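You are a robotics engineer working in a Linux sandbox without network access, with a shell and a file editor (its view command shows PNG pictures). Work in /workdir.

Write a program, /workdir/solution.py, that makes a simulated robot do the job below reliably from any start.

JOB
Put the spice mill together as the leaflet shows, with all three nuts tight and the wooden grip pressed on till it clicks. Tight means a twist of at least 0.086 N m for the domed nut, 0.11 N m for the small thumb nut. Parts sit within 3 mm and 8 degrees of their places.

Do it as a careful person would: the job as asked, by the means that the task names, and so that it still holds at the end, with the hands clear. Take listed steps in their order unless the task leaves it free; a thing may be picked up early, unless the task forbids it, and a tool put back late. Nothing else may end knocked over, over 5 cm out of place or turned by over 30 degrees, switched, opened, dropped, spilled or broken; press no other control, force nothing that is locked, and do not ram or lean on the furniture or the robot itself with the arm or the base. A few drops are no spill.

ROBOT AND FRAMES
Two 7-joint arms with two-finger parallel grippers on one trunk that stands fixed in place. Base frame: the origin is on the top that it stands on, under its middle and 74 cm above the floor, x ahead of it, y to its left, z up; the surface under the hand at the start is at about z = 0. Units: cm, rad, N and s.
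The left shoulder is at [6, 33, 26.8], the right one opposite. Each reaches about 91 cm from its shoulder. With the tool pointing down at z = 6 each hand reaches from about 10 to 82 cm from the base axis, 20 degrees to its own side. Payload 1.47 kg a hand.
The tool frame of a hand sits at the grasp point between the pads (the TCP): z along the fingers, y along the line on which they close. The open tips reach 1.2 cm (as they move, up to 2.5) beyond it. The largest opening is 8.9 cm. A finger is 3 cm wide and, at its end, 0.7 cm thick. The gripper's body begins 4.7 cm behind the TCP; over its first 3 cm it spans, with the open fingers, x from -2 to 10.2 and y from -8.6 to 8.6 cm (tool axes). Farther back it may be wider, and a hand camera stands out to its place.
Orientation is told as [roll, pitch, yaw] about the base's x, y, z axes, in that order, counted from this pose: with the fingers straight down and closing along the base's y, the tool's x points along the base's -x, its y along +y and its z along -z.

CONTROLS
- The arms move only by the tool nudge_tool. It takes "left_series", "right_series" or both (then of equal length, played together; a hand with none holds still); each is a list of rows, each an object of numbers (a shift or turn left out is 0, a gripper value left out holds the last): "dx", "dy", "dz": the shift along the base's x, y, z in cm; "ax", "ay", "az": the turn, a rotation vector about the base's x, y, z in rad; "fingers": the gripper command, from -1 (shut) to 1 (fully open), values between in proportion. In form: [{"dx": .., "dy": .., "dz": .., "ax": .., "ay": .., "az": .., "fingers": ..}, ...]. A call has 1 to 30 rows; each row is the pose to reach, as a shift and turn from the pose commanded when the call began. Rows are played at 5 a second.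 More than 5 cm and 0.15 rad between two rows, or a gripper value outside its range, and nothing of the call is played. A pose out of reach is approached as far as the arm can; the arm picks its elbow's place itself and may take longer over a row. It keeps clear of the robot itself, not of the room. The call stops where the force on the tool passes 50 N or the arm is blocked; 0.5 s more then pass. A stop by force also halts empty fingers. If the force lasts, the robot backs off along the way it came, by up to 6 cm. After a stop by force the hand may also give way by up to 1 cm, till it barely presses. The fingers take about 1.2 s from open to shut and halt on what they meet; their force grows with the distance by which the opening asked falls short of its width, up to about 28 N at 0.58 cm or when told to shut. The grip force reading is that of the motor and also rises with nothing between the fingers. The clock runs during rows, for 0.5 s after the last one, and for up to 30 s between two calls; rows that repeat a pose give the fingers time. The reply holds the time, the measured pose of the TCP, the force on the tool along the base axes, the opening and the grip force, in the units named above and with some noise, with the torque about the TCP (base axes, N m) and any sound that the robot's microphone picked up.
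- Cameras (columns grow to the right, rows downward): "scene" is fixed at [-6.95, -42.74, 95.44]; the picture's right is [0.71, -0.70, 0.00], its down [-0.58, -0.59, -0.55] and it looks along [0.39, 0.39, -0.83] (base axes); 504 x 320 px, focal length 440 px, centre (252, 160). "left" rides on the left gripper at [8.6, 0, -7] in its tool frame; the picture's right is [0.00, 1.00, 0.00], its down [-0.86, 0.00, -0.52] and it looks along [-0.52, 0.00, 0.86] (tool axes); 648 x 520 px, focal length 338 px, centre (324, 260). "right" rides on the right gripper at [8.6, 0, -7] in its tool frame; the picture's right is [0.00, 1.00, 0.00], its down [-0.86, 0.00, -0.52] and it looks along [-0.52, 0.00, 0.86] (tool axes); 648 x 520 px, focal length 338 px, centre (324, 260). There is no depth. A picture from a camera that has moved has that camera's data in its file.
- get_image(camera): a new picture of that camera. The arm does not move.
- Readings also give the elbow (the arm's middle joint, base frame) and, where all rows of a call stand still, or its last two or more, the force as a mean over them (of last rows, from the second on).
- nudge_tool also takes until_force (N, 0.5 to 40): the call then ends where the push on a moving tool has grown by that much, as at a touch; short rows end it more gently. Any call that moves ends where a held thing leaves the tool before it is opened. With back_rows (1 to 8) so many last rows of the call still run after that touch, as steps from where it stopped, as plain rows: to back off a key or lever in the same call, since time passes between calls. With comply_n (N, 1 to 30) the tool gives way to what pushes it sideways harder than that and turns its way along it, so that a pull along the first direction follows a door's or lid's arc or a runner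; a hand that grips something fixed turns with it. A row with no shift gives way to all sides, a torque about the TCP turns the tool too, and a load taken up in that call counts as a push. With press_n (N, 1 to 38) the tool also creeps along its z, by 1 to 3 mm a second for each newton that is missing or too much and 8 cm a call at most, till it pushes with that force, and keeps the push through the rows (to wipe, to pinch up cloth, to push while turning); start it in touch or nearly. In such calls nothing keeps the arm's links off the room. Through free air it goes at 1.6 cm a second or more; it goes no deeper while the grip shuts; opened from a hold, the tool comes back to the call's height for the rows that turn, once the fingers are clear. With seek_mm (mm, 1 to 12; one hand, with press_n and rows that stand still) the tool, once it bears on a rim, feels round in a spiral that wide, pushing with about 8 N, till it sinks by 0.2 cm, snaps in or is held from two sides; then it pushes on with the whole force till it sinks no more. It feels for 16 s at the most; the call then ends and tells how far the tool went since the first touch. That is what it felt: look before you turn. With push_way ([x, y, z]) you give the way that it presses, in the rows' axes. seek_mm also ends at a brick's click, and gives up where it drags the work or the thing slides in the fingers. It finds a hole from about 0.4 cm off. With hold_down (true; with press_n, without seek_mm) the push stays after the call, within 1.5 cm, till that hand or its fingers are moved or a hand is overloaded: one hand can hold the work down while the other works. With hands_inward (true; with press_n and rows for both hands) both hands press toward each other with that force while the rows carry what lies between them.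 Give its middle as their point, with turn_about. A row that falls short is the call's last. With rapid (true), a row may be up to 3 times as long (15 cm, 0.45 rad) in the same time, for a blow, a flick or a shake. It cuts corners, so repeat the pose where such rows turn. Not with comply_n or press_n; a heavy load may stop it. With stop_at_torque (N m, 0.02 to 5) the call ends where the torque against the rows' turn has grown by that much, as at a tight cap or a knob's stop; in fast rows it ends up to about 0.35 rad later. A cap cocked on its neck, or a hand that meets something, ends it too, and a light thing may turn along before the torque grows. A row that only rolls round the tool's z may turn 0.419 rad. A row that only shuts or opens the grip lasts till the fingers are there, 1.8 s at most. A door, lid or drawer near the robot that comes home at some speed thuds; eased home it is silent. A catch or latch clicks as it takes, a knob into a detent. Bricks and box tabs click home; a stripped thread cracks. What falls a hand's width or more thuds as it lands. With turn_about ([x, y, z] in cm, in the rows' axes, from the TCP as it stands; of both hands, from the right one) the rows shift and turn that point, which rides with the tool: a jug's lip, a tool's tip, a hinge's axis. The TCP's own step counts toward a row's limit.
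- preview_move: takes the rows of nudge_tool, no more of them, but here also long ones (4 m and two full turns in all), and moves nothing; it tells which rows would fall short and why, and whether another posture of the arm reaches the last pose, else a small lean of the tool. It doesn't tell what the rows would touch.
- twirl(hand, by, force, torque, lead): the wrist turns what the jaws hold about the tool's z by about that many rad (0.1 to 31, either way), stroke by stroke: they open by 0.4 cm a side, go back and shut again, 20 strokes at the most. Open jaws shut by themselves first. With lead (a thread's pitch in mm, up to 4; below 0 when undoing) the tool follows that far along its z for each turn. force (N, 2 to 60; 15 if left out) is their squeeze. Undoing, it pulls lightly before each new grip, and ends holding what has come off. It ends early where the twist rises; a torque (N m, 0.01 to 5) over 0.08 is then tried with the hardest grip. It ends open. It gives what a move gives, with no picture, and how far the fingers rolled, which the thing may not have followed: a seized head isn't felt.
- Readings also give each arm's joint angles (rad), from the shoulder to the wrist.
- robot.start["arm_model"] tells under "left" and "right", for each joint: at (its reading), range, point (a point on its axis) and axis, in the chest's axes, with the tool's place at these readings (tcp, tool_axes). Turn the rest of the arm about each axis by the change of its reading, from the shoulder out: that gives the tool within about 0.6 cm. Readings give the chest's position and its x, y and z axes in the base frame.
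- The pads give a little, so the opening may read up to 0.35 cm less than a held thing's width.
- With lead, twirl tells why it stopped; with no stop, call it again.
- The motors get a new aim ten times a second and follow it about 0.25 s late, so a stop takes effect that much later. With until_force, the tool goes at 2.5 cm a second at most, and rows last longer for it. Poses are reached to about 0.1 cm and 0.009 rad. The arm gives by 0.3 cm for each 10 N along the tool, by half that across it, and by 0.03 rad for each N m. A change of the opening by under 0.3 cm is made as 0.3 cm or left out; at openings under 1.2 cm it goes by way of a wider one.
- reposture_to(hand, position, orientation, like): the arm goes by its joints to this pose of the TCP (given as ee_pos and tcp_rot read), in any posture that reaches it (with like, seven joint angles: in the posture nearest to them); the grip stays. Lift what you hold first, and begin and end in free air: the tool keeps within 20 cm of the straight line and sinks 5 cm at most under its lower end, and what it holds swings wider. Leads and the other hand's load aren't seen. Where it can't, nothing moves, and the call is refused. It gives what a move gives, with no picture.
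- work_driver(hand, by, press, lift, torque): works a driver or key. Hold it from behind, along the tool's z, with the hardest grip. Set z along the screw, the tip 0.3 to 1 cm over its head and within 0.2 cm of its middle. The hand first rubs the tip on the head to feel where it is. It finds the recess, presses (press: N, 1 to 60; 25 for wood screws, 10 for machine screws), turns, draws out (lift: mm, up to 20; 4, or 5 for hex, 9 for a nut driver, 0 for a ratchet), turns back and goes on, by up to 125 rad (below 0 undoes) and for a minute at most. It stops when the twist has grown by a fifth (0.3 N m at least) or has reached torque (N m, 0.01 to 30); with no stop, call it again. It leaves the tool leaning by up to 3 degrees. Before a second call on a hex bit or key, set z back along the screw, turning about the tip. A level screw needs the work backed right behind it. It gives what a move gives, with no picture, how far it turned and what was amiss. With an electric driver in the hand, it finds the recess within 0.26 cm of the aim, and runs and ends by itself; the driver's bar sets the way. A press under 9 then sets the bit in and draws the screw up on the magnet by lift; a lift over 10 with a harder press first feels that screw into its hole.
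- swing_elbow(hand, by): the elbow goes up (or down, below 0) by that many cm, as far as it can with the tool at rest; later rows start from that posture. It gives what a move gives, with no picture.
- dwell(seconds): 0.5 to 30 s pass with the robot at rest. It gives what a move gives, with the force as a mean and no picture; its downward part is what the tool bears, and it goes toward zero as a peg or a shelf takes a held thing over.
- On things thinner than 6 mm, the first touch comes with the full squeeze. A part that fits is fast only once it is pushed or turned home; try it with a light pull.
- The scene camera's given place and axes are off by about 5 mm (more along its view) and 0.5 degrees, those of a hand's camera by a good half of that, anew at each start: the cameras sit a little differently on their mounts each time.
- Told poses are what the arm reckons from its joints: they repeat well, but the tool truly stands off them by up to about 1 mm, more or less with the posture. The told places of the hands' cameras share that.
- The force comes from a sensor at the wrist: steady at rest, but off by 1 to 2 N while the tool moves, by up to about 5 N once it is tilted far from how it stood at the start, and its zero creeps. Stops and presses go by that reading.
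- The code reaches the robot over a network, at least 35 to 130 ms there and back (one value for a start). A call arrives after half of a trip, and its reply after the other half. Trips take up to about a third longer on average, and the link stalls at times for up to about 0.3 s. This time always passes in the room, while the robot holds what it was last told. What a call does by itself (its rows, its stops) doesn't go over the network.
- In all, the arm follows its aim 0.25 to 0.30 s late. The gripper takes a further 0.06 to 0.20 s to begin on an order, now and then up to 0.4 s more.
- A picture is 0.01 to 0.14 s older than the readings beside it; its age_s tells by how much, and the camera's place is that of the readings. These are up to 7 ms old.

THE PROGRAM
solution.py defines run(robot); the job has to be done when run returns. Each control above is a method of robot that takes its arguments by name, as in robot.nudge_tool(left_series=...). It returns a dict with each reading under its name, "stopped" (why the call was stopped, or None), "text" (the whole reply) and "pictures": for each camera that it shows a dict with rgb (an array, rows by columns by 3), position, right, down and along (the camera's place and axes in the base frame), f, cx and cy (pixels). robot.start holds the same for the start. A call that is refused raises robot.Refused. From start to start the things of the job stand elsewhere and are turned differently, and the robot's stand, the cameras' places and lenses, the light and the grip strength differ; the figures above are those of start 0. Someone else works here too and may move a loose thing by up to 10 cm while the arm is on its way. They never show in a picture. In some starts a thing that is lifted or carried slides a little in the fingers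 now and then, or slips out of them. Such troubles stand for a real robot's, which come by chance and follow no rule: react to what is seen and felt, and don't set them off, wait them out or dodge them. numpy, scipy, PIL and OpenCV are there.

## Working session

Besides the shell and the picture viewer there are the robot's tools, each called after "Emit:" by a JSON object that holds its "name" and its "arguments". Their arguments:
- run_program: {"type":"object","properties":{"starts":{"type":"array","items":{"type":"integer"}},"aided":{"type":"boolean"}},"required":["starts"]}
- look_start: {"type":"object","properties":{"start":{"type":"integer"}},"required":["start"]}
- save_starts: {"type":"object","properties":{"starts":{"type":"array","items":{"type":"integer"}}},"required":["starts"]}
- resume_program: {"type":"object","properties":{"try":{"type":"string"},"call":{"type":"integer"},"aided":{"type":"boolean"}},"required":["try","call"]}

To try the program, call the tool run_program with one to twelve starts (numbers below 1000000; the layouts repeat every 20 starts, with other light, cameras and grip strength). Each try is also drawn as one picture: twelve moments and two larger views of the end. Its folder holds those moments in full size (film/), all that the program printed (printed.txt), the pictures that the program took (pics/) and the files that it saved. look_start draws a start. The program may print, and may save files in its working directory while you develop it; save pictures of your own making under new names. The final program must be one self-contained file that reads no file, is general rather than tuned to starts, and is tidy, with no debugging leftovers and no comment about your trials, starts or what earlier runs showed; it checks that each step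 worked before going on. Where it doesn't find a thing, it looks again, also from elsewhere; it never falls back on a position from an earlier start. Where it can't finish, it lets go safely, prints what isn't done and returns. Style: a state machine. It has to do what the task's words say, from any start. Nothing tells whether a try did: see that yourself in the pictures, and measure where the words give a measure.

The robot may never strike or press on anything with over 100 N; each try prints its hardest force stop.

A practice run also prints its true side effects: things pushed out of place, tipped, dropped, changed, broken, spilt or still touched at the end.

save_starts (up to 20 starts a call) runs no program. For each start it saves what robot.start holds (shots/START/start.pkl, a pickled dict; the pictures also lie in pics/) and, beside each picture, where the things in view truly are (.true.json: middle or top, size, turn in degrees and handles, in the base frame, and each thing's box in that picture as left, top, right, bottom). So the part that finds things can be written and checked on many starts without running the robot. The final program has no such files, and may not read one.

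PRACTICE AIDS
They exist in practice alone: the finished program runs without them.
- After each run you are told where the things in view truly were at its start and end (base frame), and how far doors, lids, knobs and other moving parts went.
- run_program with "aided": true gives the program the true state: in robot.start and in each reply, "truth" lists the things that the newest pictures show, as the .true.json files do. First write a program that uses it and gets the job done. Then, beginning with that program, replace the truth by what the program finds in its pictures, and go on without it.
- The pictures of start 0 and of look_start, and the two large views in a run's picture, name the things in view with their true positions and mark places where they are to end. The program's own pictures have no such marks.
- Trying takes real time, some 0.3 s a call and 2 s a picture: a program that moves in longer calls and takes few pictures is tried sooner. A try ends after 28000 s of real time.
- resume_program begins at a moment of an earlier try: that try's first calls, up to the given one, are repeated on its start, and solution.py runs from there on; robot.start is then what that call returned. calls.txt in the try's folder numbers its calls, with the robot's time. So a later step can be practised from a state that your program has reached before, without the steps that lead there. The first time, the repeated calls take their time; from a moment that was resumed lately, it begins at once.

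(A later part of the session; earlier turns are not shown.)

```bash
cd /workdir; cat src/60_bench.py; cat src/30_vision.py
```

```text
# ---------------------------------------------------------------- what stands where

TABLE = np.array([(-4, -66), (68, 66)])


class Ground:
    """The height of whatever stands within some radius of each place."""
    CORNER, SIZE = np.array([-15, -85]), np.array([100, 170])

    def __init__(self, things):
        self.points, self.maps = np.vstack([np.zeros((1, 3)), *(thing.skin for thing in things)]), {}

    def cells(self, P, cell):
        return tuple((np.clip(P[:, :2] - self.CORNER, 0, self.SIZE) / cell + 0.5).astype(int).T)

    def height(self, P, radius):
        cell = max(0.1, radius / 5)
        if radius not in self.maps:
            grid = np.zeros((self.SIZE / cell).astype(int) + 2, np.float32)
            np.maximum.at(grid, self.cells(self.points, cell), self.points[:, 2].astype(np.float32))
            span = 2 * round(radius / cell) + 1
            self.maps[radius] = cv2.dilate(grid, cv2.getStructuringElement(cv2.MORPH_ELLIPSE, (span, span)))
        return self.maps[radius][self.cells(P, cell)]

    def gap(self, P, radius):
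        return (P[:, 2] - self.height(P, radius)).min()

    def stand(self, thing, flip=0.0):
        """The thing stood on its foot, or with a flip on its head, at the place where it is."""
        R = about_z(heading(thing.R @ about_y(flip))) @ about_y(flip)
        level = resting(thing.shape, R, 0).moved([*thing.middle[:2], 0])
        return level.moved(np.median(self.height(level.dots(100), 0.2)) * UP)


@lru_cache(2)
def ground_of(*things):
    return Ground(things)


class Bench:
    def __init__(self):
        self.things, self.boards, self.fitted, self.woods, self.mistaken = {}, [], [], {}, []
        self.leniency = 1.0

    @property
    def box(self):
        return self.things["box"]

    @property
    def middle(self):
        return np.mean([board.t for board in self.boards], 0)

    def ground(self, without=None):
        return ground_of(*self.boards, *(thing for name, thing in self.things.items() if name != without))

    def move_box(self, box):
        for name in self.fitted:
            self.things[name] = self.things[name].within(self.box.R, self.box.t).placed(box.R, box.t)
        self.things["box"] = box

    def find_fixtures(self, views):
        """Finds the box, the boards, the leaflet and the napkin, and with them how the cameras are mounted."""
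        self.woods = {side: wood_colour([view for view in views if view.side == side]) for side in ("left", "right")}
        relief = Relief(views, *TABLE, 0.4)
        (box,), = relief.peaks(poses_of("box"), 1, 1)
        boards = [board for board, in relief.peaks(poses_of("board"), 40, 1, [box]) if shade(board, views, self.woods)[2] < -0.2]
        boards = boards[:1] + [board for board in boards if distance(board.t, boards[0].t) > 22][:1]
        if len(boards) < 2:
            return False
        box, *self.boards = adjust([box, *boards], [LEVEL] * 3, views, (8, 6, 4, 3, 2, 1.5), UNKNOWN_MOUNT)
        leaflets = [refine(leaflet, views, tie=LEVEL) for leaflet, in relief.peaks(poses_of("leaflet"), 8, 1, [box, *self.boards])]
        self.things["box"] = self.front_forward(box, views)
        self.things["leaflet"] = max(leaflets, key=lambda leaflet: support(leaflet, views)[0] - 2 * shade(leaflet, views, self.woods)[2])
        self.find_fittings(views)
        self.find_napkin(views)
        return support(box, views)[0] > 0.4

    def front_forward(self, box, views):
        """The box with the side that bears the yellow label as its front."""
        def label(box):
            P = box.at([(-6.05, y, z) for y in np.linspace(-2, 2, 9) for z in (5.7, 6.0, 6.3)])
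            facing = [view for view in views if unit(view.eye - P[0]) @ box.R[:, 0] < -0.17]
            seen = [tint(view.colours(P, box.shape), self.woods[view.side]) for view in facing]
            seen = [np.percentile(tints[:, 0] + tints[:, 2], 70) for tints in seen if len(tints) > 15]
            return np.median(seen) if seen else -0.6

        return max(box, box.moved(R=about_z(np.pi)), key=label)

    def find_fittings(self, views):
        def choices(board, fittings):
            for R in (board.R, board.R @ about_z(np.pi)):
                things = {name: Thing(SHAPES[name], R, board.t + R @ place) for name, place in fittings.items()}
                yield sum(support(thing, views)[1] for thing in things.values()), things

        ways = [[max(choices(*pair), key=lambda choice: choice[0]) for pair in zip(boards, FITTINGS)]
                for boards in (self.boards, self.boards[::-1])]
        for _, things in max(ways, key=lambda way: way[0][0] + way[1][0]):
            self.things.update(things)

    def find_napkin(self, views):
        x, y = np.meshgrid(*(np.arange(*ends) for ends in TABLE.T), indexing="ij")
        P, votes = np.c_[x.ravel(), y.ravel(), np.ones(x.size)], np.zeros(x.size)
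        for view in views:
            tints = tint(view.colours(P), self.woods[view.side])
            votes[view.sees(P)] += np.where(tints[:, 2] > 0.4, 1, -0.5)
        _, labels, stats, _ = cv2.connectedComponentsWithStats((votes > 0).reshape(x.shape).astype(np.uint8))
        for k in np.flatnonzero(stats[1:, cv2.CC_STAT_AREA] > 30) + 1:
            middle, size, angle = cv2.minAreaRect(P[labels.ravel() == k, :2].astype(np.float32))
            block = Block(both(size[0] / 2 + 1), both(size[1] / 2 + 1), (0, 7.5))
            self.things[f"napkin {k}"] = Thing(Shape([block], gap=5), about_z(np.radians(angle)), [*middle, 0])

    def off_colour(self, kind, thing, views):
        lo, hi = np.array(LOOKS[kind][1:]).T
        colour = shade(thing, views, self.woods)
        return (((colour - np.clip(colour, lo, hi)) / (0.4, 0.15, 0.15)) ** 2).sum() / self.leniency

    def merit(self, kind, thing, views, ground):
        """About 1 for a part that is really there: by its edges, its colour and how it rests."""
        P = thing.dots(300)
        gaps = P[:, 2] - ground.height(P, 0.2)
        unsteady = max(gaps.min() - 0.3, 0) + (0 if kind in KEPT_ON else 2 * np.mean(gaps < -0.35))
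        return support(thing, views)[1] / LOOKS[kind][0] - min(self.off_colour(kind, thing, views), 2) - unsteady

    def candidates(self, kind, relief, count, each):
        """Where a part of this kind may be, with its merit, the best first."""
        ground, found, keeper = self.ground(), [], self.things.get(KEPT_ON.get(kind))
        if keeper:
            thing = refine(Thing(SHAPES[kind], keeper.R, keeper.t), relief.views, (3, 2, 1.5), STANDING)
            merit = self.merit(kind, thing, relief.views, ground)
            if merit > 0.45:
                return [(merit, thing)]
        taken = [thing for name, thing in self.things.items() if name not in ("rails", "peg")]
        taken += [thing for thing in self.mistaken if thing.shape is SHAPES[kind]]
        places = relief.peaks(poses_of(kind), count, each, taken)
        if self.fitted and relief.covers(self.box.t):
            top = Relief(relief.views, self.box.t[:2] - 10, self.box.t[:2] + 10, 0.2)
            places += top.peaks(poses_of(kind, (BOX_TOP, BOX_TOP + 0.7)), 3, each)
        for poses in places:
            views = best_views(poses[0], relief.views)
            if views and self.off_colour(kind, poses[0], views) < 2:
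                things = [refine(pose, views, (4, 3, 2)) for pose in poses] + [refine(ground.stand(poses[0]), views, tie=LEVEL)]
                found += [(self.merit(kind, thing, views, ground), thing) for thing in things]
        return sorted(found, key=lambda pair: -pair[0])

    def find_parts(self, relief):
        """Enters the parts that are not yet known and that the pictures show."""
        for kind, names in NAMES.items():
            missing = [name for name in names if name not in self.things]
            found = self.candidates(kind, relief, int(4 + 60 / LOOKS[kind][0]), 4) if missing else []
            for name in missing:
                if found and found[0][0] > 0.25:
                    self.things[name] = found[0][1]
                    found = [pair for pair in found if distance(pair[1].middle, self.things[name].middle) > 1.8]

    def find_parts_anew(self, relief):
        loose = {name: self.things.pop(name) for name in KIND if name in self.things and name not in self.fitted}
        self.find_parts(relief)
        self.things.update({name: thing for name, thing in loose.items() if name not in self.things})

    def measure_all(self, views):
        """Measures the box, the boards and the cameras' mounts once more, now along with the parts that are well seen."""
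        parts = [self.things[name] for name in KIND if name in self.things and support(self.things[name], views)[0] > 0.5]
        fixtures = [self.box, *self.boards]
        fitted = adjust(fixtures + parts, [LEVEL] * 3 + [FREE] * len(parts), views, (4, 3, 2, 2, 1.5, 1.5) * 3, UNKNOWN_MOUNT)
        self.things["box"], *self.boards = fitted[:3]
        self.find_fittings(views)

    def locate(self, name, views):
        """Measures a part in close pictures of the place where it is thought to be, or forgets it."""
        kind, guess = KIND[name], self.things.pop(name)
        ground, reach = self.ground(), guess.shape.radius + 4

        def merit(thing):
            return self.merit(kind, thing, views, ground)

        def levelled(thing):
            stood = ground.stand(thing, np.pi * (thing.R[2, 2] < 0))
            return best_of([refine(stood, views, (span, 3, 2, 1.5), LEVEL) for span in (3, 5, 8)], views)

        found = self.candidates(kind, Relief(views, guess.middle[:2] - reach, guess.middle[:2] + reach, 0.15), 3, 5)
        thing = max([refine(guess, views), levelled(guess), *(thing for _, thing in found)], key=merit)
        for angle in (0.3, 0.12):
            turns = [*leanings((0, 1), (angle, 4)), turn(np.pi * thing.R[:, 0])]
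            thing = max((refine(thing.moved(R=R), views) for R in turns), key=merit)
        if kind in SAME_WAY_UP and thing.R[2, 2] < 0:
            thing = thing.moved(R=turn(np.pi * thing.R[:, 0]))
        level = levelled(thing)
        if merit(level) > merit(thing) - 0.08 * abs(merit(thing)) - 0.1 * (angle_between(level.R, thing.R) < 0.07):
            thing = level
        if merit(thing) < 0.3 or support(thing, views)[0] < 0.38:
            self.mistaken.append(guess)
            return False
        if kind == "drawer":
            thing = max(thing, thing.moved(1.8 * thing.R[:, 0], turn(np.pi * thing.R[:, 2])), key=lambda way: self.knob(way, views))
        if kind in ROUND:
            thing = Thing(thing.shape, about_z(np.arctan2(thing.R[1, 2], thing.R[0, 2])) @ about_y(tilt(thing.R)), thing.t)
        self.things[name] = keyed(kind, thing, views) if kind in KEYS else thing
        return True

    def knob(self, drawer, views):
        """How well the pictures show a knob where the drawer has it in this pose."""
        self.things["drawer"] = drawer
        return support(Thing(KNOB, drawer.R, drawer.t), views)[1]

    def confirm(self, name, view, earlier):
        """Whether a part is still where it was measured; the new picture then goes into the measure."""
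        thing = self.things[name]
        tie = STANDING if tilt(thing.R) > 0.01 else SHIFT_ONLY
        seen = best_of([refine(thing, [view], (span, 4, 3, 2, 1.5), tie) for span in (4, 8, 12)], [view])
        if distance(seen.t, thing.t) > 0.5 or support(seen, [view])[0] < 0.4:
            return False
        self.things[name] = refine(seen, [view, *earlier], (4, 3, 2, 1.5), tie)
        return True

    def measure_mill(self, views, things=(), ties=()):
        """Measures the box with the spindle and the crank, which have some play on it, along with other things."""
        self.move_box(refine(self.box, views, (5, 3, 2), LEVEL))
        parts, plays = {}, []
        if "spindle" in self.fitted:
            parts["spindle"] = self.leaning_spindle(views)
            plays.append(HELD_SPINDLE if "hopper" in self.fitted else LOOSE_SPINDLE)
        if "crank" in self.fitted:
            parts["crank"] = self.swung(self.things["crank"], views)
            plays.append(SWINGING)
        tie = jointed(self.box, list(parts.values()), plays)
        box, *rest = adjust([self.box, *parts.values(), *things], [tie, *ties], views, (3, 2, 2, 1.5, 1.5, 1.5), KNOWN_MOUNT)
        self.move_box(box)
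        self.things.update(zip(parts, rest))
        return rest[len(parts):]

    def in_play(self, part, views, play):
        return refine(part, views, (3, 2, 1.5), jointed(self.box, [part], [play])[6:, 6:])

    def leaning_spindle(self, views):
        """The spindle stands on the box's axis, unless the pictures clearly show it leaning in its bore."""
        upright = Thing(SHAPES["spindle"], about_z(heading(self.things["spindle"].R)), self.box.t + SPINDLE_FOOT * UP)
        if "hopper" in self.fitted:
            return upright
        straight, *leaning = (self.in_play(Thing(upright.shape, R @ upright.R, upright.t), views, LOOSE_SPINDLE)
                              for R in leanings((0, 1), (0.035, 6)))
        best = best_of(leaning, views)
        return best if support(best, views)[0] > support(straight, views)[0] + 0.15 else upright

    def swung(self, crank, views):
        """The crank as it has swung round the spindle and drooped."""
        def best_among(swings):
            ways = [Thing(crank.shape, about_z(heading(crank.R) + swing) @ about_y(droop), self.box.t + CRANK_FOOT * UP)
                    for swing, droop in product(swings, (0, 0.04, 0.08, 0.12))]
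            ways.sort(key=lambda way: -support(way, views)[1])
            return best_of([self.in_play(way, views, SWINGING) for way in ways[:8]], views)

        near = best_among(np.arange(-4, 5) * 0.04)
        far = near if support(near, views)[0] > 0.5 else best_among(circle(120))
        return far if support(far, views)[0] > 0.55 else near

    def follow_box(self, views):
        """Measures the box anew and tells how far it has moved."""
        old = self.things.pop("box")
        box = best_of([refine(old.moved(R=about_z(a)), views, (8, 5, 3, 2, 1.5), LEVEL) for a in (0, *both(0.12))], views)
        if support(box, views)[0] < 0.45:
            places = Relief(views, old.t[:2] - 25, old.t[:2] + 25, 0.4).peaks(poses_of("box"), 3, 2)
            box = best_of([box, *(refine(pose, views, (8, 5, 3, 2, 1.5), LEVEL) for poses in places for pose in poses)], views)
            if box.R[:, 0] @ old.R[:, 0] < 0:
                box = box.moved(R=about_z(np.pi))
        self.things["box"] = old
        self.move_box(box)
        return distance(box.t, old.t) + 9 * angle_between(box.R, old.R)


# ---------------------------------------------------------------- pictures and fits

class View:
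    """One picture with its camera, and the robot's body and the known things that may be in the way."""

    def __init__(self, picture, side, mount, body, things):
        self.side, self.rgb, self.body, self.things = side, picture["rgb"], body, things
        self.told = np.array(picture["position"], float), np.array([picture[k] for k in ("right", "down", "along")], float).T
        self.f, self.centre = picture["f"], np.array([picture["cx"], picture["cy"]]) - 0.5
        self.tone = cv2.GaussianBlur(np.sqrt(self.rgb.astype(np.float32) + 6), (0, 0), 0.7)
        self.set_mount(mount)

    def set_mount(self, mount):
        eye, R = self.told
        self.mount, self.eye, self.R = mount, eye + R @ mount[:3], R @ turn(mount[3:])

    def project(self, P):
        Q = (P - self.eye) @ self.R
        return self.f * Q[..., :2] / np.maximum(Q[..., 2:], 0.01) + self.centre

    def rays(self, uv):
        flat = (uv - self.centre) / self.f
        return np.concatenate([flat, np.ones(flat.shape[:-1] + (1,))], -1) @ self.R.T

    def sees(self, P, shape=None):
        seen = (np.abs(self.project(P) - self.centre) < self.centre - 4).all(1)
        seen[seen] = in_sight(P[seen], self.eye, self.body, self.things, shape)
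        return seen

    def colours(self, P, shape=None):
        """Logarithms of red, green and blue at those of the points that are in sight."""
        P = P[self.sees(P, shape)]
        return np.log(sample(self.rgb, self.project(P)[None])[0] + 8.0) if len(P) else np.zeros((0, 3))

    @cached_property
    def edgels(self):
        """The picture's edge pixels: their rays, the directions of the edges on a level plane, their strengths."""
        gx, gy = (cv2.Sobel(self.tone, cv2.CV_32F, *d, scale=0.125) for d in ((1, 0), (0, 1)))
        v, u = np.nonzero(cv2.Canny((200 * gx).astype(np.int16), (200 * gy).astype(np.int16), 25, 25, L2gradient=True))
        gx, gy = gx[v, u], gy[v, u]
        across = 0.5 * np.arctan2(2 * (gx * gy).sum(1), (gx ** 2 - gy ** 2).sum(1))
        power = (gx ** 2 + gy ** 2).sum(1)
        return np.c_[u, v], np.c_[-np.sin(across), np.cos(across)], power / (power + 0.6)


def in_sight(P, eye, body, things, shape):
    """Which points, lying on the given shape, are hidden neither by the robot nor by other things."""
    seen = np.ones(len(P), bool)
    for screen in [*body, *(thing for thing in things.values() if thing.shape is not shape)]:
        if seen.any():
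            seen[seen] = ~screen.hides(P[seen], eye)
    return seen


def sample(image, uv):
    uv = uv.astype(np.float32)
    return cv2.remap(image, uv[..., 0], uv[..., 1], cv2.INTER_LINEAR, borderMode=cv2.BORDER_REPLICATE)


def edges_seen(thing, view):
    """The thing's edges that a picture shows, in its own frame, with their lengths as seen."""
    eye = thing.own(view.eye)
    P, along, out, length, contour = thing.shape.edges(eye)
    seen = np.sqrt(np.maximum(1 - (along * unit(P - eye)).sum(1) ** 2, 0))
    keep = (seen > 0.25) & view.sees(thing.at(P + 0.05 * out), thing.shape)
    return P[keep], along[keep], out[keep], (length * seen)[keep], contour[keep]


def outline(thing, view, edges=None):
    """The thing's edges in a picture: points, pixels, outward normals, lengths as seen, and which are contours."""
    P, along, out, length, contour = edges or edges_seen(thing, view)
    P, along, out = thing.at(P), along @ thing.R.T, out @ thing.R.T
    uv = view.project(P)
    normal = unit((view.project(P + 0.01 * along) - uv)[:, ::-1] * [1, -1])
    normal *= np.where(((view.project(P + 0.01 * out) - uv) * normal).sum(1) < 0, -1, 1)[:, None]
    return P, uv, normal, length, contour


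def matches(thing, view, edges, span):
    """For each edge: its point, pixels moved per cm, the distance to the picture's edge, and a weight."""
    P, uv, normal, length, contour = outline(thing, view, edges)
    if len(P) < 3:
        return np.zeros((0, 8))
    s = np.arange(-span - 1, span + 1.01, 0.5)
    profile = sample(view.tone, uv[:, None] + normal[:, None] * s[:, None])
    slope, s = np.linalg.norm(profile[:, 2:] - profile[:, :-2], axis=2), s[1:-1]
    peak = (slope[:, 1:-1] >= slope[:, :-2]) & (slope[:, 1:-1] > slope[:, 2:])
    merit = peak * np.sqrt(slope[:, 1:-1]) * np.exp(-0.5 * (s[1:-1] / (0.8 * span)) ** 2)
    i, k, found = np.arange(len(P)), merit.argmax(1) + 1, merit.max(1) > 0
    before, top, after = slope[i, k - 1], slope[i, k], slope[i, k + 1]
    offset = s[k] + 0.25 * (before - after) / np.minimum(before - 2 * top + after, -1e-6)
    weight = 4 * length * np.where(contour, 1, 0.6) * top ** 2 / (top ** 2 + 0.6)
    Q = (P - view.eye) @ view.R
    gain = (np.c_[normal, -(normal * Q[:, :2]).sum(1) / Q[:, 2]] * view.f / Q[:, 2:]) @ view.R.T
    return np.c_[P, gain, offset, weight][found]


def solve(J, offset, weight, span, stiffness, pull):
    x = np.zeros(J.shape[1])
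    for scale in (1.0, 0.6, 0.35, 0.35):
        w = weight / (1 + ((offset - J @ x) / (scale * max(span, 2))) ** 2) ** 2
        x = np.linalg.solve(stiffness + (J.T * w) @ J, (J.T * w) @ offset - stiffness @ pull)
    return x


# Ties hold a fit to where it began: one over the variances of its shift and its turn.
FREE = np.diag([0.5, 0.5, 0.5, 1, 1, 1]) ** 2
LEVEL = np.diag([0.5, 0.5, 300, 3000, 3000, 1]) ** 2
STANDING = np.diag([1, 1, 30, 50, 50, 300]) ** 2
SHIFT_ONLY = np.diag([1, 1, 300, 3000, 3000, 3000]) ** 2

# How far a fitted part may shift and turn at its foot, against the box.
LOOSE_SPINDLE, HELD_SPINDLE = (0.04, 0.04, 0.03, 0.02, 0.02, 0.003), (0.04, 0.04, 0.03, 0.004, 0.004, 0.003)
SWINGING = (0.06, 0.06, 0.1, 0.05, 0.05, 0.3)

# How a camera's mount shifts its line of sight at the fingertips, where the line is well known.
AT_TIPS = np.array([[1, 0, 0, 0, 12, -1.4], [0, 1, -0.115, -12.2, 0, 0]])
UNKNOWN_MOUNT = np.diag([3, 3, 3, 200, 200, 200]) ** 2 + 300 ** 2 * AT_TIPS.T @ AT_TIPS
KNOWN_MOUNT = np.diag([30, 30, 30, 400, 400, 400]) ** 2 + 300 ** 2 * AT_TIPS.T @ AT_TIPS


def fingertips(views, near):
    """The pixel between the ends of the black, nearly shut fingers, in pictures by one camera."""
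    u, v = near.astype(int) - (50, 35)
    light = np.median([view.tone[v:v + 80, u:u + 100].mean(2) for view in views], 0)
    black, bright = np.percentile(light, [5, 70])
    dark = np.clip(2 - 3 * (light - black) / (bright - black), 0, 1)
    top = np.clip((dark.sum(1) > 15).argmax(), 4, 55)
    rows, columns = dark[top - 4:top + 6].sum(1), dark[top + 5:top + 25].sum(0)
    return np.array([u + columns @ np.arange(100) / columns.sum(), v + top + 5.5 - rows.sum() / rows[-1]])


def grip_tie(closing, axis, free_spin, free_pivot):
    """A held part may shift a little between the pads, and perhaps spin or pivot on them, but stays square to them."""
    frame = np.array([closing, np.cross(closing, axis), axis])
    turns = [10 if free_pivot else 1500, 1500, 10 if free_spin else 1500]
    return block_diag(14 ** 2 * np.eye(3), frame.T @ np.diag(turns) ** 2 @ frame)


def jointed(base, parts, plays):
    """One tie for a level base and for parts that have some play on it."""
    rows = np.zeros((len(parts), 6, len(parts) + 1, 6))
    for k, (part, play) in enumerate(zip(parts, plays)):
        for column, thing, sign in ((0, base, -1), (k + 1, part, 1)):
            rows[k, :, column] = np.eye(6)
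            rows[k, :3, column, 3:] = np.cross(np.eye(3), part.t - thing.middle).T
            rows[k, :, column] *= sign / np.array(play)[:, None]
    rows = rows.reshape(-1, 6 * len(parts) + 6)
    return rows.T @ rows + block_diag(LEVEL, np.zeros((len(rows), len(rows))))


def adjust(things, ties, views, spans, mount_tie=None):
    """Moves things onto their edges in the pictures. With a tie for the cameras' mounts, these give way too."""
    sides = sorted({view.side for view in views}) if mount_tie is not None else []
    stiffness, first = block_diag(*ties, *[mount_tie] * len(sides)), things
    drift = np.zeros((len(sides), 6))
    for k, span in enumerate(spans):
        if k % 3 == 0:
            pairs = [(i, view, edges_seen(thing, view)) for i, thing in enumerate(things) for view in views]
        rows = []
        for i, view, edges in pairs:
            M = matches(things[i], view, edges, span)
            P, gain, J = M[:, :3], M[:, 3:6], np.zeros((len(M), len(things) + len(sides), 6))
            J[:, i] = np.c_[gain, np.cross(P - things[i].middle, gain)]
            if sides:
                J[:, len(things) + sides.index(view.side)] = -np.c_[gain @ view.R, np.cross(P - view.eye, gain) @ view.R]
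            rows.append(np.c_[J.reshape(len(M), len(stiffness)), M[:, 6:]])
        A = np.vstack(rows)
        pull = [np.r_[a.middle - b.middle, turn_vector(a.R @ b.R.T)] for a, b in zip(things, first)]
        x = solve(A[:, :-2], A[:, -2], A[:, -1], span, stiffness, np.concatenate([*pull, *drift])).reshape(-1, 6)
        things = [thing.moved(step[:3], turn(step[3:])) for thing, step in zip(things, x)]
        drift += x[len(things):]
        for view in views if sides else []:
            view.set_mount(view.mount + x[len(things) + sides.index(view.side)])
    return things


def refine(thing, views, spans=(5, 3, 2, 1.5), tie=FREE):
    return adjust([thing], [tie], views, spans)[0]
```

```bash
cd /workdir; cat src/80_plans.py; sed -n 120,270p src/10_shapes.py
```

```text
# ---------------------------------------------------------------- the leaflet's steps, and how to hold the parts for them

@dataclass(frozen=True)
class Step:
    name: str
    seat: tuple  # the part's place on its base
    stages: tuple  # the heights over its seat at which it is lined up
    yaws: tuple = ()  # how it may be turned on its base; for a nut, how the hand may be turned
    wiggle: float = 0.0  # how far it is turned to and fro to find its seat
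    drop: float = 0.0  # how far it may slide into its seat after it is let go
    proud: float = 0.0  # how far it stands over its seat until it is screwed or pressed on
    lean: float = 0.55  # how far the hand may lean
    sweep: float = 0.0  # the stroke with which a nut is screwed on
    torque: float = 0.0
    base: str = "box"


QUARTER = np.pi / 2
STEPS = [
    Step("drawer", (-2, 0, 1.2), (0,), yaws=(0,), lean=0.3),
    Step("spindle", (0, 0, SPINDLE_FOOT), (3.2,), yaws=tuple(circle(4)), lean=0.8),
    Step("cone", (0, 0, BOX_TOP), (11.6,), drop=1.1, lean=0.8),
    Step("ring", (0, 0, BOX_TOP), (11.6, 2.6), yaws=tuple(circle(2)), wiggle=0.2, lean=0.8),
    Step("hopper", (0, 0, 8), (7.7, 2.1), yaws=tuple(circle(2)), wiggle=0.07, lean=0),
    Step("left thumb nut", (0, STUD_Y, 8.5), (1.6,), yaws=(-QUARTER, QUARTER), proud=0.65, lean=0, sweep=2.04, torque=0.16),
    Step("right thumb nut", (0, -STUD_Y, 8.5), (1.6,), yaws=(QUARTER, -QUARTER), proud=0.65, lean=0, sweep=2.04, torque=0.16),
    Step("cover", (0, 0, 12.4), (6.4,)),
    Step("collar", (0, 0, 15), (3.8,), drop=0.3, lean=0.8),
    Step("crank", (0, 0, CRANK_FOOT), (2.8,), yaws=(-QUARTER,), wiggle=0.2, drop=0.2, lean=0.8),
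    Step("washer", (0, 0, 17), (1.8,), drop=0.35),
    Step("domed nut", (0, 0, 17.3), (1.5,), yaws=(1.3, 1.3 + QUARTER), proud=0.7, lean=0, sweep=2.04, torque=0.15),
    Step("grip", (PIN_X, 0, 0.4), (2.6,), proud=0.2, lean=1.1, base="crank"),
]
# Where the drawer is, from its seat: before the box, with its end on the plinth, just inside, and when it is let go.
DRAWER_OUT, DRAWER_ON_PLINTH, DRAWER_ENTERED, DRAWER_LET_GO = np.array([(-10.5, 0, 0.5), (-9.7, 0, 0.03), (-8.3, 0, 0.05), (-3.7, 0, 0.1)])
EASY = 1.6  # a plan that costs less than this is good enough

# How a part may be tipped when it is put down.
UPRIGHT, LYING, UPSIDE_DOWN = (0,), (QUARTER, -QUARTER), (np.pi,)
ANYHOW = UPRIGHT + LYING + UPSIDE_DOWN


@dataclass(frozen=True)
class Band:
    """A strip at which a part can be pinched, from so many sides."""
    width: float
    bottom: float
    top: float
    sides: tuple = tuple(circle(24))
    x: float = 0.0
    cost: float = 0.0


ACROSS = (0, np.pi)
BANDS = {
    "drawer": [Band(5.6, 1.0, 2.8, ACROSS, -2.4), Band(5.6, 1.0, 2.8, ACROSS, 1), Band(5.6, 1.0, 2.8, ACROSS, 3.8, 0.5)],
    "spindle": [Band(1.2, 9.2, 11.2), Band(1.2, 5.5, 7.5, cost=0.5)],
    "cone": [Band(3.1, 0, 0.8)],
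    "ring": [Band(4.8, 0.8, 2)],
    "hopper": [Band(7.8, 4.25, 5)],
    "thumb nut": [Band(2.16, 1.1, 2), Band(1.2, 0, 0.95, cost=0.3)],
    "cover": [Band(2.36, 1.55, 2.6)],
    "collar": [Band(2.6, 0, 1)],
    "crank": [Band(2.2, 0, 1, ACROSS), Band(2.2, 0.55, 1, (QUARTER, -QUARTER), cost=0.8)]
             + [Band(1.6, 0, 0.52, ACROSS, x, 1.5) for x in (3, 4.7, 6.4)] + [Band(0.5, 1, 2.4, tuple(circle(8)), PIN_X, 3)],
    "washer": [Band(2.3, 0, 0.3)],
    "domed nut": [Band(2.56, 0, 1.05)],
    "grip": [Band(2.56, 1.18, 2.6)],
}


@dataclass(frozen=True)
class Pinch:
    """The band's middle lies `aside` from the pads' middle and `depth` behind the tips."""
    band: Band
    lean: float
    aside: float
    depth: float
    cost: float

    def pose(self, spin, thing):
        R = thing.R @ tool_axes(spin, self.lean)
        middle = thing.at([self.band.x, 0, (self.band.bottom + self.band.top) / 2])
        return middle - R @ [self.aside, 0, tip_reach(self.band.width) - self.depth], R


@lru_cache(None)
def pinches(band, lean):
    """The places on the pads for a band at this lean, the surest first."""
    length, found = band.top - band.bottom, []
    line = np.outer(np.linspace(-0.5, 0.5, 21) * length, tool_axes(0, lean)[2])
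    for aside, depth in product((0, *both(0.4), *both(0.7), *both(1)), (-0.25, -0.15, -0.05, 0.05, 0.15, 0.25, 0.4, 0.6, 0.9, 1.3)):
        bite = length * np.mean((np.abs(aside + line[:, 0]) < 1.4) & (depth - line[:, 2] > 0.15 * abs(np.sin(lean))))
        if bite >= min(0.27, 0.7 * length):
            cost = band.cost + 1.3 * max(1 - bite / min(length, 0.9), 0) + 0.25 * abs(aside) + 0.1 * abs(depth - 0.6)
            found.append(Pinch(band, lean, aside, depth, cost))
    return sorted(found, key=lambda pinch: pinch.cost)


@lru_cache(None)
def suits(kind, pinch, spin):
    """Whether the gripper touches the part at the band alone."""
    part, width = Thing(SHAPES[kind], np.eye(3), np.zeros(3)), pinch.band.width
    p, R = pinch.pose(spin, part)
    P = part.dots(1500)
    return (Blocks(finger_blocks(width + 0.12), R, p).distance(P).min() > 0
            and Blocks(finger_blocks(width + 1), R, p).distance(P).min() > 0.12
            and Blocks(palm_blocks(width), R, p).distance(P).min() > 0.5)


def way_out(R):
    """The most upward direction in which open fingers can leave a part."""
    return unit(UP - R[2, 1] * R[:, 1])


@dataclass
class Goal:
    cost: float
    thing: Thing  # a seat is given in its base's frame
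    q: np.ndarray
    drop: float = 0.0


@dataclass
class Plan:
    cost: float
    hand: Hand
    pinch: Pinch
    spin: float
    opening: float
    q: np.ndarray
    goal: Goal
    to_seat: bool
    troubles: int = 0
    misses: int = 0
    eyes: tuple = ()  # from where the other hand has watched


class Planner:
    """Chooses the hand and the grasp that take a part to its seat, or else to a place from where it can be taken there."""

    def __init__(self, rig, step, failed):
        self.rig, self.bench, self.step, self.kind, self.failed = rig, rig.bench, step, KIND[step.name], failed
        self.ground, self.shape = self.bench.ground(step.name), SHAPES[self.kind]
        self.postures, self.goals, self.prospects = {}, {}, {}
        self.spots = {hand: self.free_spots(hand) for hand in rig.hands}

    def plan(self):
        part = self.bench.things[self.step.name]
        direct, usual = self.search(part), LYING if self.kind == "grip" else UPRIGHT
        if direct:
            plans = [direct, direct.cost > 2.5 and self.search(part, usual)]
            return min(filter(None, plans), key=lambda plan: plan.cost + 0.6 * (not plan.to_seat))
        ways = (usual, LYING, UPSIDE_DOWN, ANYHOW) if self.kind in ROUND or tilt(part.R) > 1 else (usual,)
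        return next(filter(None, (self.search(part, tips) for tips in ways)), None)

    def prospect(self, thing):
        """What it would cost to take the part on from this place on the table."""
        key = *np.round(thing.middle), *np.round(thing.R[:, 2] if self.kind in ROUND else thing.R.ravel(), 1)
        if key not in self.prospects:
            if tilt(thing.R) > 2:
                plan = self.search(thing, LYING, np.inf)
            else:
                plan = self.search(thing, (), EASY) or tilt(thing.R) > 1 and self.search(thing, UPRIGHT, 2 * EASY)
            self.prospects[key] = plan.cost / (2 - plan.to_seat) if plan else np.inf
        return self.prospects[key]

    def posture(self, hand, p, R, sweep=0.0):
        key = hand.side, sweep, *np.round(p / 4), *np.round(R, 2).ravel()
        if key not in self.postures:
            q = hand.reach(p, R, self.ground, hand.other.blocks(hand.other.home_q), sweep)
            can_lift = q is not None and hand.chain.inverse(np.array([*p[:2], max(p[2], 35)]), R, q) is not None
            self.postures[key] = q if can_lift else None
        return self.postures[key]

    def room(self, p, R, width):
        """How much room the fingers have to their sides at a grasp, or 0."""
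        fingers = np.r_[finger_dots(width), finger_dots(min(width + 0.7, WIDEST))] @ R.T + p
        if fingers[:, 2].min() < 0.05 or self.ground.gap(fingers, 0.2) < 0.05 or self.ground.gap(palm_dots(width + 1) @ R.T + p, 0.9) < 0.6:
            return 0
        fingers = np.vstack([fingers + way_out(R) * rise for rise in (0, 1.5, 3.5)])
        return max((room for room in (0.2, 0.5, 0.9) if self.ground.gap(fingers, room) >= 0.05), default=0)

    def search(self, part, tips=(), enough=0.0):
        """The best plan that takes the part to its seat, or with tips to the table, where it is put down in one of these ways."""
        if self.step.sweep and not tips and tilt(part.R) > 0.01:
            return None
        turns, best = [], None
        for band in BANDS[self.kind]:
            for spin, lean in product(band.sides, np.arange(-16, 17) * np.pi / 16):
                R = part.R @ tool_axes(spin, lean)
                wanted = any(np.cos(tip + lean) > 0.45 for tip in tips) if tips else abs(lean) <= self.step.lean
                if wanted and R[2, 2] < -0.45 and abs(R[2, 1]) < 0.7:
                    retried = sum(distance(p, part.middle) < 3 and angle_between(R, old) < 0.35 for p, old, _ in self.failed)
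                    turns.append((1.5 * (1 + R[2, 2]) + 0.8 * abs(R[2, 1]) + 0.15 * abs(lean) + retried, band, spin, lean))
        for turn_cost, band, spin, lean in sorted(turns, key=lambda entry: entry[0]):
            hands = list(self.rig.hands)
            for pinch in pinches(band, lean):
                cost, bound = turn_cost + pinch.cost, best.cost - 0.4 * best.goal.cost if best else np.inf
                if not hands or cost > bound - 0.1 or best and best.cost < enough:
                    break
                if not suits(self.kind, pinch, 0 if self.kind in ROUND else spin):
                    continue
                p, R = pinch.pose(spin, part)
                room = self.room(p, R, band.width)
                for hand in list(hands) if room else ():
                    q = self.posture(hand, p, R)
                    if q is None:
                        hands.remove(hand)
                        continue
                    total = cost + {0.2: 1.0, 0.5: 0.3, 0.9: 0}[room] + hand.strain(p, q) + 0.3 * sum(old is hand for *_, old in self.failed)
                    goal = total < bound and (self.table_goal(hand, pinch, spin, tips) if tips else self.seat_goal(hand, pinch, spin))
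                    if goal and (not best or total + goal.cost < best.cost):
                        opening = min(band.width + 0.7 + 1.5 * (room - 0.2), WIDEST)
                        best = Plan(total + goal.cost, hand, pinch, spin, opening, q, goal, not tips)
                    if goal and room == 0.9 and goal.drop < 0.1:
                        hands.remove(hand)
        return best

    def lift_needed(self, p, R, width):
        """By how much the opened gripper would cut into what stands there."""
        width = min(width + 0.6, WIDEST)
        return max(0.04 - self.ground.gap(finger_dots(width) @ R.T + p, 0.2), 0.2 - self.ground.gap(palm_dots(width) @ R.T + p, 0.5), 0)

    def seat_goal(self, hand, pinch, spin):
        step, base = self.step, self.bench.things[self.step.base]
        if pinch.band.width < 1 or step.sweep and (pinch.aside or pinch.band.cost) or step.name == "domed nut" and hand.side != "left":
            return None
        seat = step.seat + DRAWER_LET_GO * (step.name == "drawer")
        to_stage = UP * step.stages[0] / 2 + base.R @ (DRAWER_OUT - DRAWER_LET_GO) * (step.name == "drawer")
        ways, options = step.yaws or circle(12), []
        for rank, way in enumerate(ways):
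            thing = Thing(self.shape, about_z(way + step.sweep / 2 - spin * (self.kind in ROUND)), seat)
            key = hand.side, pinch, way, spin * (self.kind not in ROUND)
            if key not in self.goals:
                p, R = pinch.pose(spin, thing.placed(base.R, base.t))
                drop = 0 if step.sweep else self.lift_needed(p, R, pinch.band.width)
                q = self.posture(hand, p + to_stage, R, step.sweep) if drop <= step.drop else None
                self.goals[key] = drop, q
            drop, q = self.goals[key]
            if q is not None:
                options.append(Goal(0.5 * drop + hand.chain.strain(q) + 1.5 * rank * bool(step.sweep), thing, q, drop))
        return min(options, key=lambda goal: goal.cost, default=None)

    def free_spots(self, hand):
        """Free places on the table or on a board, the most roomy and handy first."""
        P = np.stack(np.meshgrid(np.arange(17, 48), np.arange(-38, 39) + round(self.bench.middle[1]), [0.0]), -1).reshape(-1, 3)
        P = P[np.linalg.norm(P[:, :2] - hand.other.chain.points[0][:2], axis=1) > 29]
        least, most = round(min(self.shape.hi[:2]) + 1), round(self.shape.radius + 1)
        for board in self.bench.boards:
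            P[(np.abs(board.own(P)[:, :2]) < board.shape.hi[:2] - least).all(1), 2] = BOARD_TOP
        cost = 0.05 * np.linalg.norm(P - [26, 4 * hand.sign, 0], axis=1) + 99 * (self.ground.height(P, least) > P[:, 2] + 0.1)
        for room, height in ((0, 0.1), (2, 0.1), (4, 1), (8, 5)):
            cost += self.ground.height(P, most + room) > P[:, 2] + height
        for place, *_ in self.failed:
            cost += 2 * (np.linalg.norm(P - place, axis=1) < 6)
        spots = []
        for _ in range(10):
            spots += [P[cost.argmin()]] * bool(cost.min() < 99)
            cost[np.linalg.norm(P - P[cost.argmin()], axis=1) < 8] = 99
        return spots

    def rests_freely(self, thing, level):
        P = thing.dots(150)
        return self.ground.height(P, 0.9).max() < level + 0.1 and self.ground.height(P, 0.2).min() > level - 0.1

    def table_goal(self, hand, pinch, spin, tips):
        tried = []
        for (rank, spot), tip in product(enumerate(self.spots[hand]), tips):
            if np.cos(tip + pinch.lean) < 0.45:
                continue
            options, most = [], 0.05 if self.kind == "thumb nut" and tip == 0 else 0.7
            for way in circle(8):
                key = hand.side, pinch, rank, tip, way, spin * (self.kind not in ROUND)
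                if key not in self.goals:
                    thing = resting(self.shape, about_z(way) @ about_y(tip) @ about_z(-spin), 0).moved(spot)
                    p, R = pinch.pose(spin, thing)
                    drop = self.lift_needed(p, R, pinch.band.width)
                    q = self.posture(hand, p, R) if drop <= most and self.rests_freely(thing, spot[2]) else None
                    self.goals[key] = None if q is None else (hand.strain(p, q) + 1.2 * drop, thing.t, q, drop)
                if self.goals[key]:
                    cost, t, q, drop = self.goals[key]
                    thing = Thing(self.shape, about_z(way) @ about_y(tip) @ about_z(-spin), t)
                    options.append(Goal(cost + 0.2 * rank + 0.3 * abs(tip + pinch.lean), thing, q, drop))
            for goal in sorted(options, key=lambda goal: goal.cost):
                prospect = 0 if tips is ANYHOW else self.prospect(goal.thing)
                goal.cost += 0.6 * prospect
                if prospect < EASY:
                    return goal
                tried += [goal] * bool(prospect < np.inf)
        return min(tried, key=lambda goal: goal.cost, default=None)


            return np.c_[rz[0] * np.cos(a), rz[0] * np.sin(a), np.full(len(a), rz[1])]

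        sides = np.roll(self.outline, -1, 0) - self.outline
        normals = unit(sides[:, ::-1] * [1, -1])
        rows = []
        for i, (point, side) in enumerate(zip(self.outline, sides)):
            if point[0] > 0:
                a = circle(max(12, int(2 * np.pi * point[0] / gap)))
                rows.append(np.c_[swept(point, a), swept((1, 0), a + np.pi / 2), swept(normals[i - 1], a),
                                  swept(normals[i], a), np.full(len(a), a[1] * point[0])])
            if normals[i, 0] > 0.05:
                a = circle(40)
                places, length = middles(0, np.linalg.norm(side), gap)
                rows += [np.c_[swept(point + unit(side) * s, a), swept(unit(side), a), swept(normals[i], a - a[1] / 2),
                               swept(normals[i], a + a[1] / 2), np.full(len(a), length)] for s in places]
        return np.vstack(rows)

    def own_skin(self, gap):
        rings = []
        for a, b in zip(self.outline, np.roll(self.outline, -1, 0)):
            for r, z in np.linspace(a, b, int(np.linalg.norm(b - a) / gap) + 1, endpoint=False):
                angle = circle(int(2 * np.pi * r / gap) + 1)
                rings.append(np.c_[r * np.cos(angle), r * np.sin(angle), np.full(len(angle), z)])
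        return np.vstack(rings)


class Block(Solid):
    def __init__(self, xs, ys, zs, **pose):
        super().__init__(**pose)
        self.lo, self.hi = np.sort(np.array([xs, ys, zs], float)).T

    def holds(self, P):
        between = (P > self.lo) & (P < self.hi)
        return between[..., 0] & between[..., 1] & between[..., 2]

    def own_lines(self, gap):
        rows = []
        for i, j, k in ((0, 1, 2), (1, 2, 0), (2, 0, 1)):
            places, length = middles(self.lo[k], self.hi[k], gap)
            for a, sign_a in ((self.lo[i], -1), (self.hi[i], 1)):
                for b, sign_b in ((self.lo[j], -1), (self.hi[j], 1)):
                    E = np.zeros((len(places), 13))
                    E[:, [i, j, 3 + k, 6 + i, 9 + j, 12]] = a, b, 1, sign_a, sign_b, length
                    E[:, k] = places
                    rows.append(E)
        return np.vstack(rows)

    def own_skin(self, gap):
        axes = [np.linspace(a, b, int(np.ceil((b - a) / gap)) + 1) for a, b in zip(self.lo, self.hi)]
        P = np.stack(np.meshgrid(*axes), -1).reshape(-1, 3)
        return P[~self.holds(P)]


class Shape:
    """A union of solids less some cuts, with the edges that a camera can see of it."""

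    def __init__(self, solids, cuts=(), gap=0.25, rounding=0.0):
        self.solids, self.cuts, self.rounding = solids, cuts, rounding
        self.skin = np.vstack([s.skin(0.25) for s in solids])
        self.lo, self.hi = self.skin.min(0), self.skin.max(0)
        self.middle = (self.lo + self.hi) / 2
        self.radius = np.linalg.norm(self.skin - self.middle, axis=1).max()
        self.steps = np.cumsum(np.linspace(0.05, min(0.12 * self.radius, 0.8), 24))
        E = np.vstack([s.lines(gap) for s in (*solids, *cuts)])
        P, A, B = E[:, :3], E[:, 6:9], E[:, 9:12]
        bend = (A * B).sum(1, keepdims=True)
        sharp = bend[:, 0] < 0.72
        signs = np.array([[-1, -1], [-1, 1], [1, -1], [1, 1]])
        across = np.stack([A - bend * B, B - bend * A], 1) / np.maximum(1 - bend ** 2, 0.4)[:, None]
        filled = self.inside(P[:, None] + 0.05 * signs @ across)
        hollow = sharp & (filled.sum(1) == 3)
        flip = np.where(hollow[:, None], signs[filled.argmin(1)], -signs[filled.argmax(1)])
        A[sharp] *= flip[sharp, :1]
        B[sharp] *= flip[sharp, 1:]
        out = unit(A + B)
        real = np.where(sharp, filled.sum(1) % 2 == 1, self.inside(P - 0.06 * out) & ~self.inside(P + 0.06 * out))
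        self.E, self.out, self.sharp, self.hollow = E[real], out[real], sharp[real], hollow[real]
        self.levels = (P * A).sum(1)[real], (P * B).sum(1)[real]

    def inside(self, P):
        hit = np.zeros(P.shape[:-1], bool)
        for solid in self.solids:
            hit |= solid.inside(P)
        for cut in self.cuts:
            hit &= ~cut.inside(P)
        return hit

    def edges(self, eye):
        """Point, direction, outward direction and length of each edge in sight, and whether it is a contour."""
        a, b = self.E[:, 6:9] @ eye > self.levels[0], self.E[:, 9:12] @ eye > self.levels[1]
        k = np.flatnonzero(np.where(self.hollow, a & b, np.where(self.sharp, a | b, a != b)))
        P = self.E[k, :3] + 0.04 * self.out[k]
        k = k[~self.inside(P[:, None] + unit(eye - P)[:, None] * self.steps[:, None]).any(1)]
        E, out, contour = self.E[k], self.out[k], (a != b)[k]
        side = unit(np.cross(E[:, 3:6], eye - E[:, :3]))
        bulge = np.where(contour[:, None], side * np.sign((side * out).sum(1, keepdims=True)), out)
        inset = bulge - (E[:, 6:9] + E[:, 9:12]) / (1 + (E[:, 6:9] * E[:, 9:12]).sum(1, keepdims=True))
        return E[:, :3] + self.rounding * inset * (self.sharp & ~self.hollow)[k, None], E[:, 3:6], out, E[:, 12], contour


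def tube(inner, outer, bottom, top, **pose):
    return Turned([(inner, bottom), (outer, bottom), (outer, top), (inner, top)], **pose)


def both(half):
    return -half, half


class Thing:
    def __init__(self, shape, R, t):
        self.shape, self.R, self.t = shape, R, np.array(t, float)

    @property
    def middle(self):
        return self.at(self.shape.middle)

    @property
    def skin(self):
        return self.at(self.shape.skin)

    def dots(self, count):
        return self.at(self.shape.skin[::len(self.shape.skin) // count + 1])

    def at(self, P):
        return np.asarray(P) @ self.R.T + self.t

    def own(self, P):
        return (P - self.t) @ self.R

    def moved(self, shift=(0, 0, 0), R=np.eye(3)):
        """The thing turned about its middle and shifted."""
        return Thing(self.shape, R @ self.R, self.middle + shift - R @ self.R @ self.shape.middle)

    def placed(self, R, t):
        """The thing, so far given in a frame that stands at R and t, in the base frame."""
        return Thing(self.shape, R @ self.R, R @ self.t + t)

    def within(self, R, t):
        return Thing(self.shape, R.T @ self.R, (self.t - t) @ R)

    def hides(self, P, eye):
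        Q = self.own(P)
        ray = unit(self.own(eye) - Q)
        enter, leave = crossing(Q, ray, self.shape.lo, self.shape.hi)
        near = np.maximum(enter, 0.15) < np.minimum(leave, distance(eye, P[0]))
        if near.any():
            reach = np.linspace(np.maximum(enter[near], 0.15), leave[near], 22, axis=1)[:, 1:-1]
            near[near] = self.shape.inside(Q[near, None] + ray[near, None] * reach[..., None]).any(1)
        return near
```

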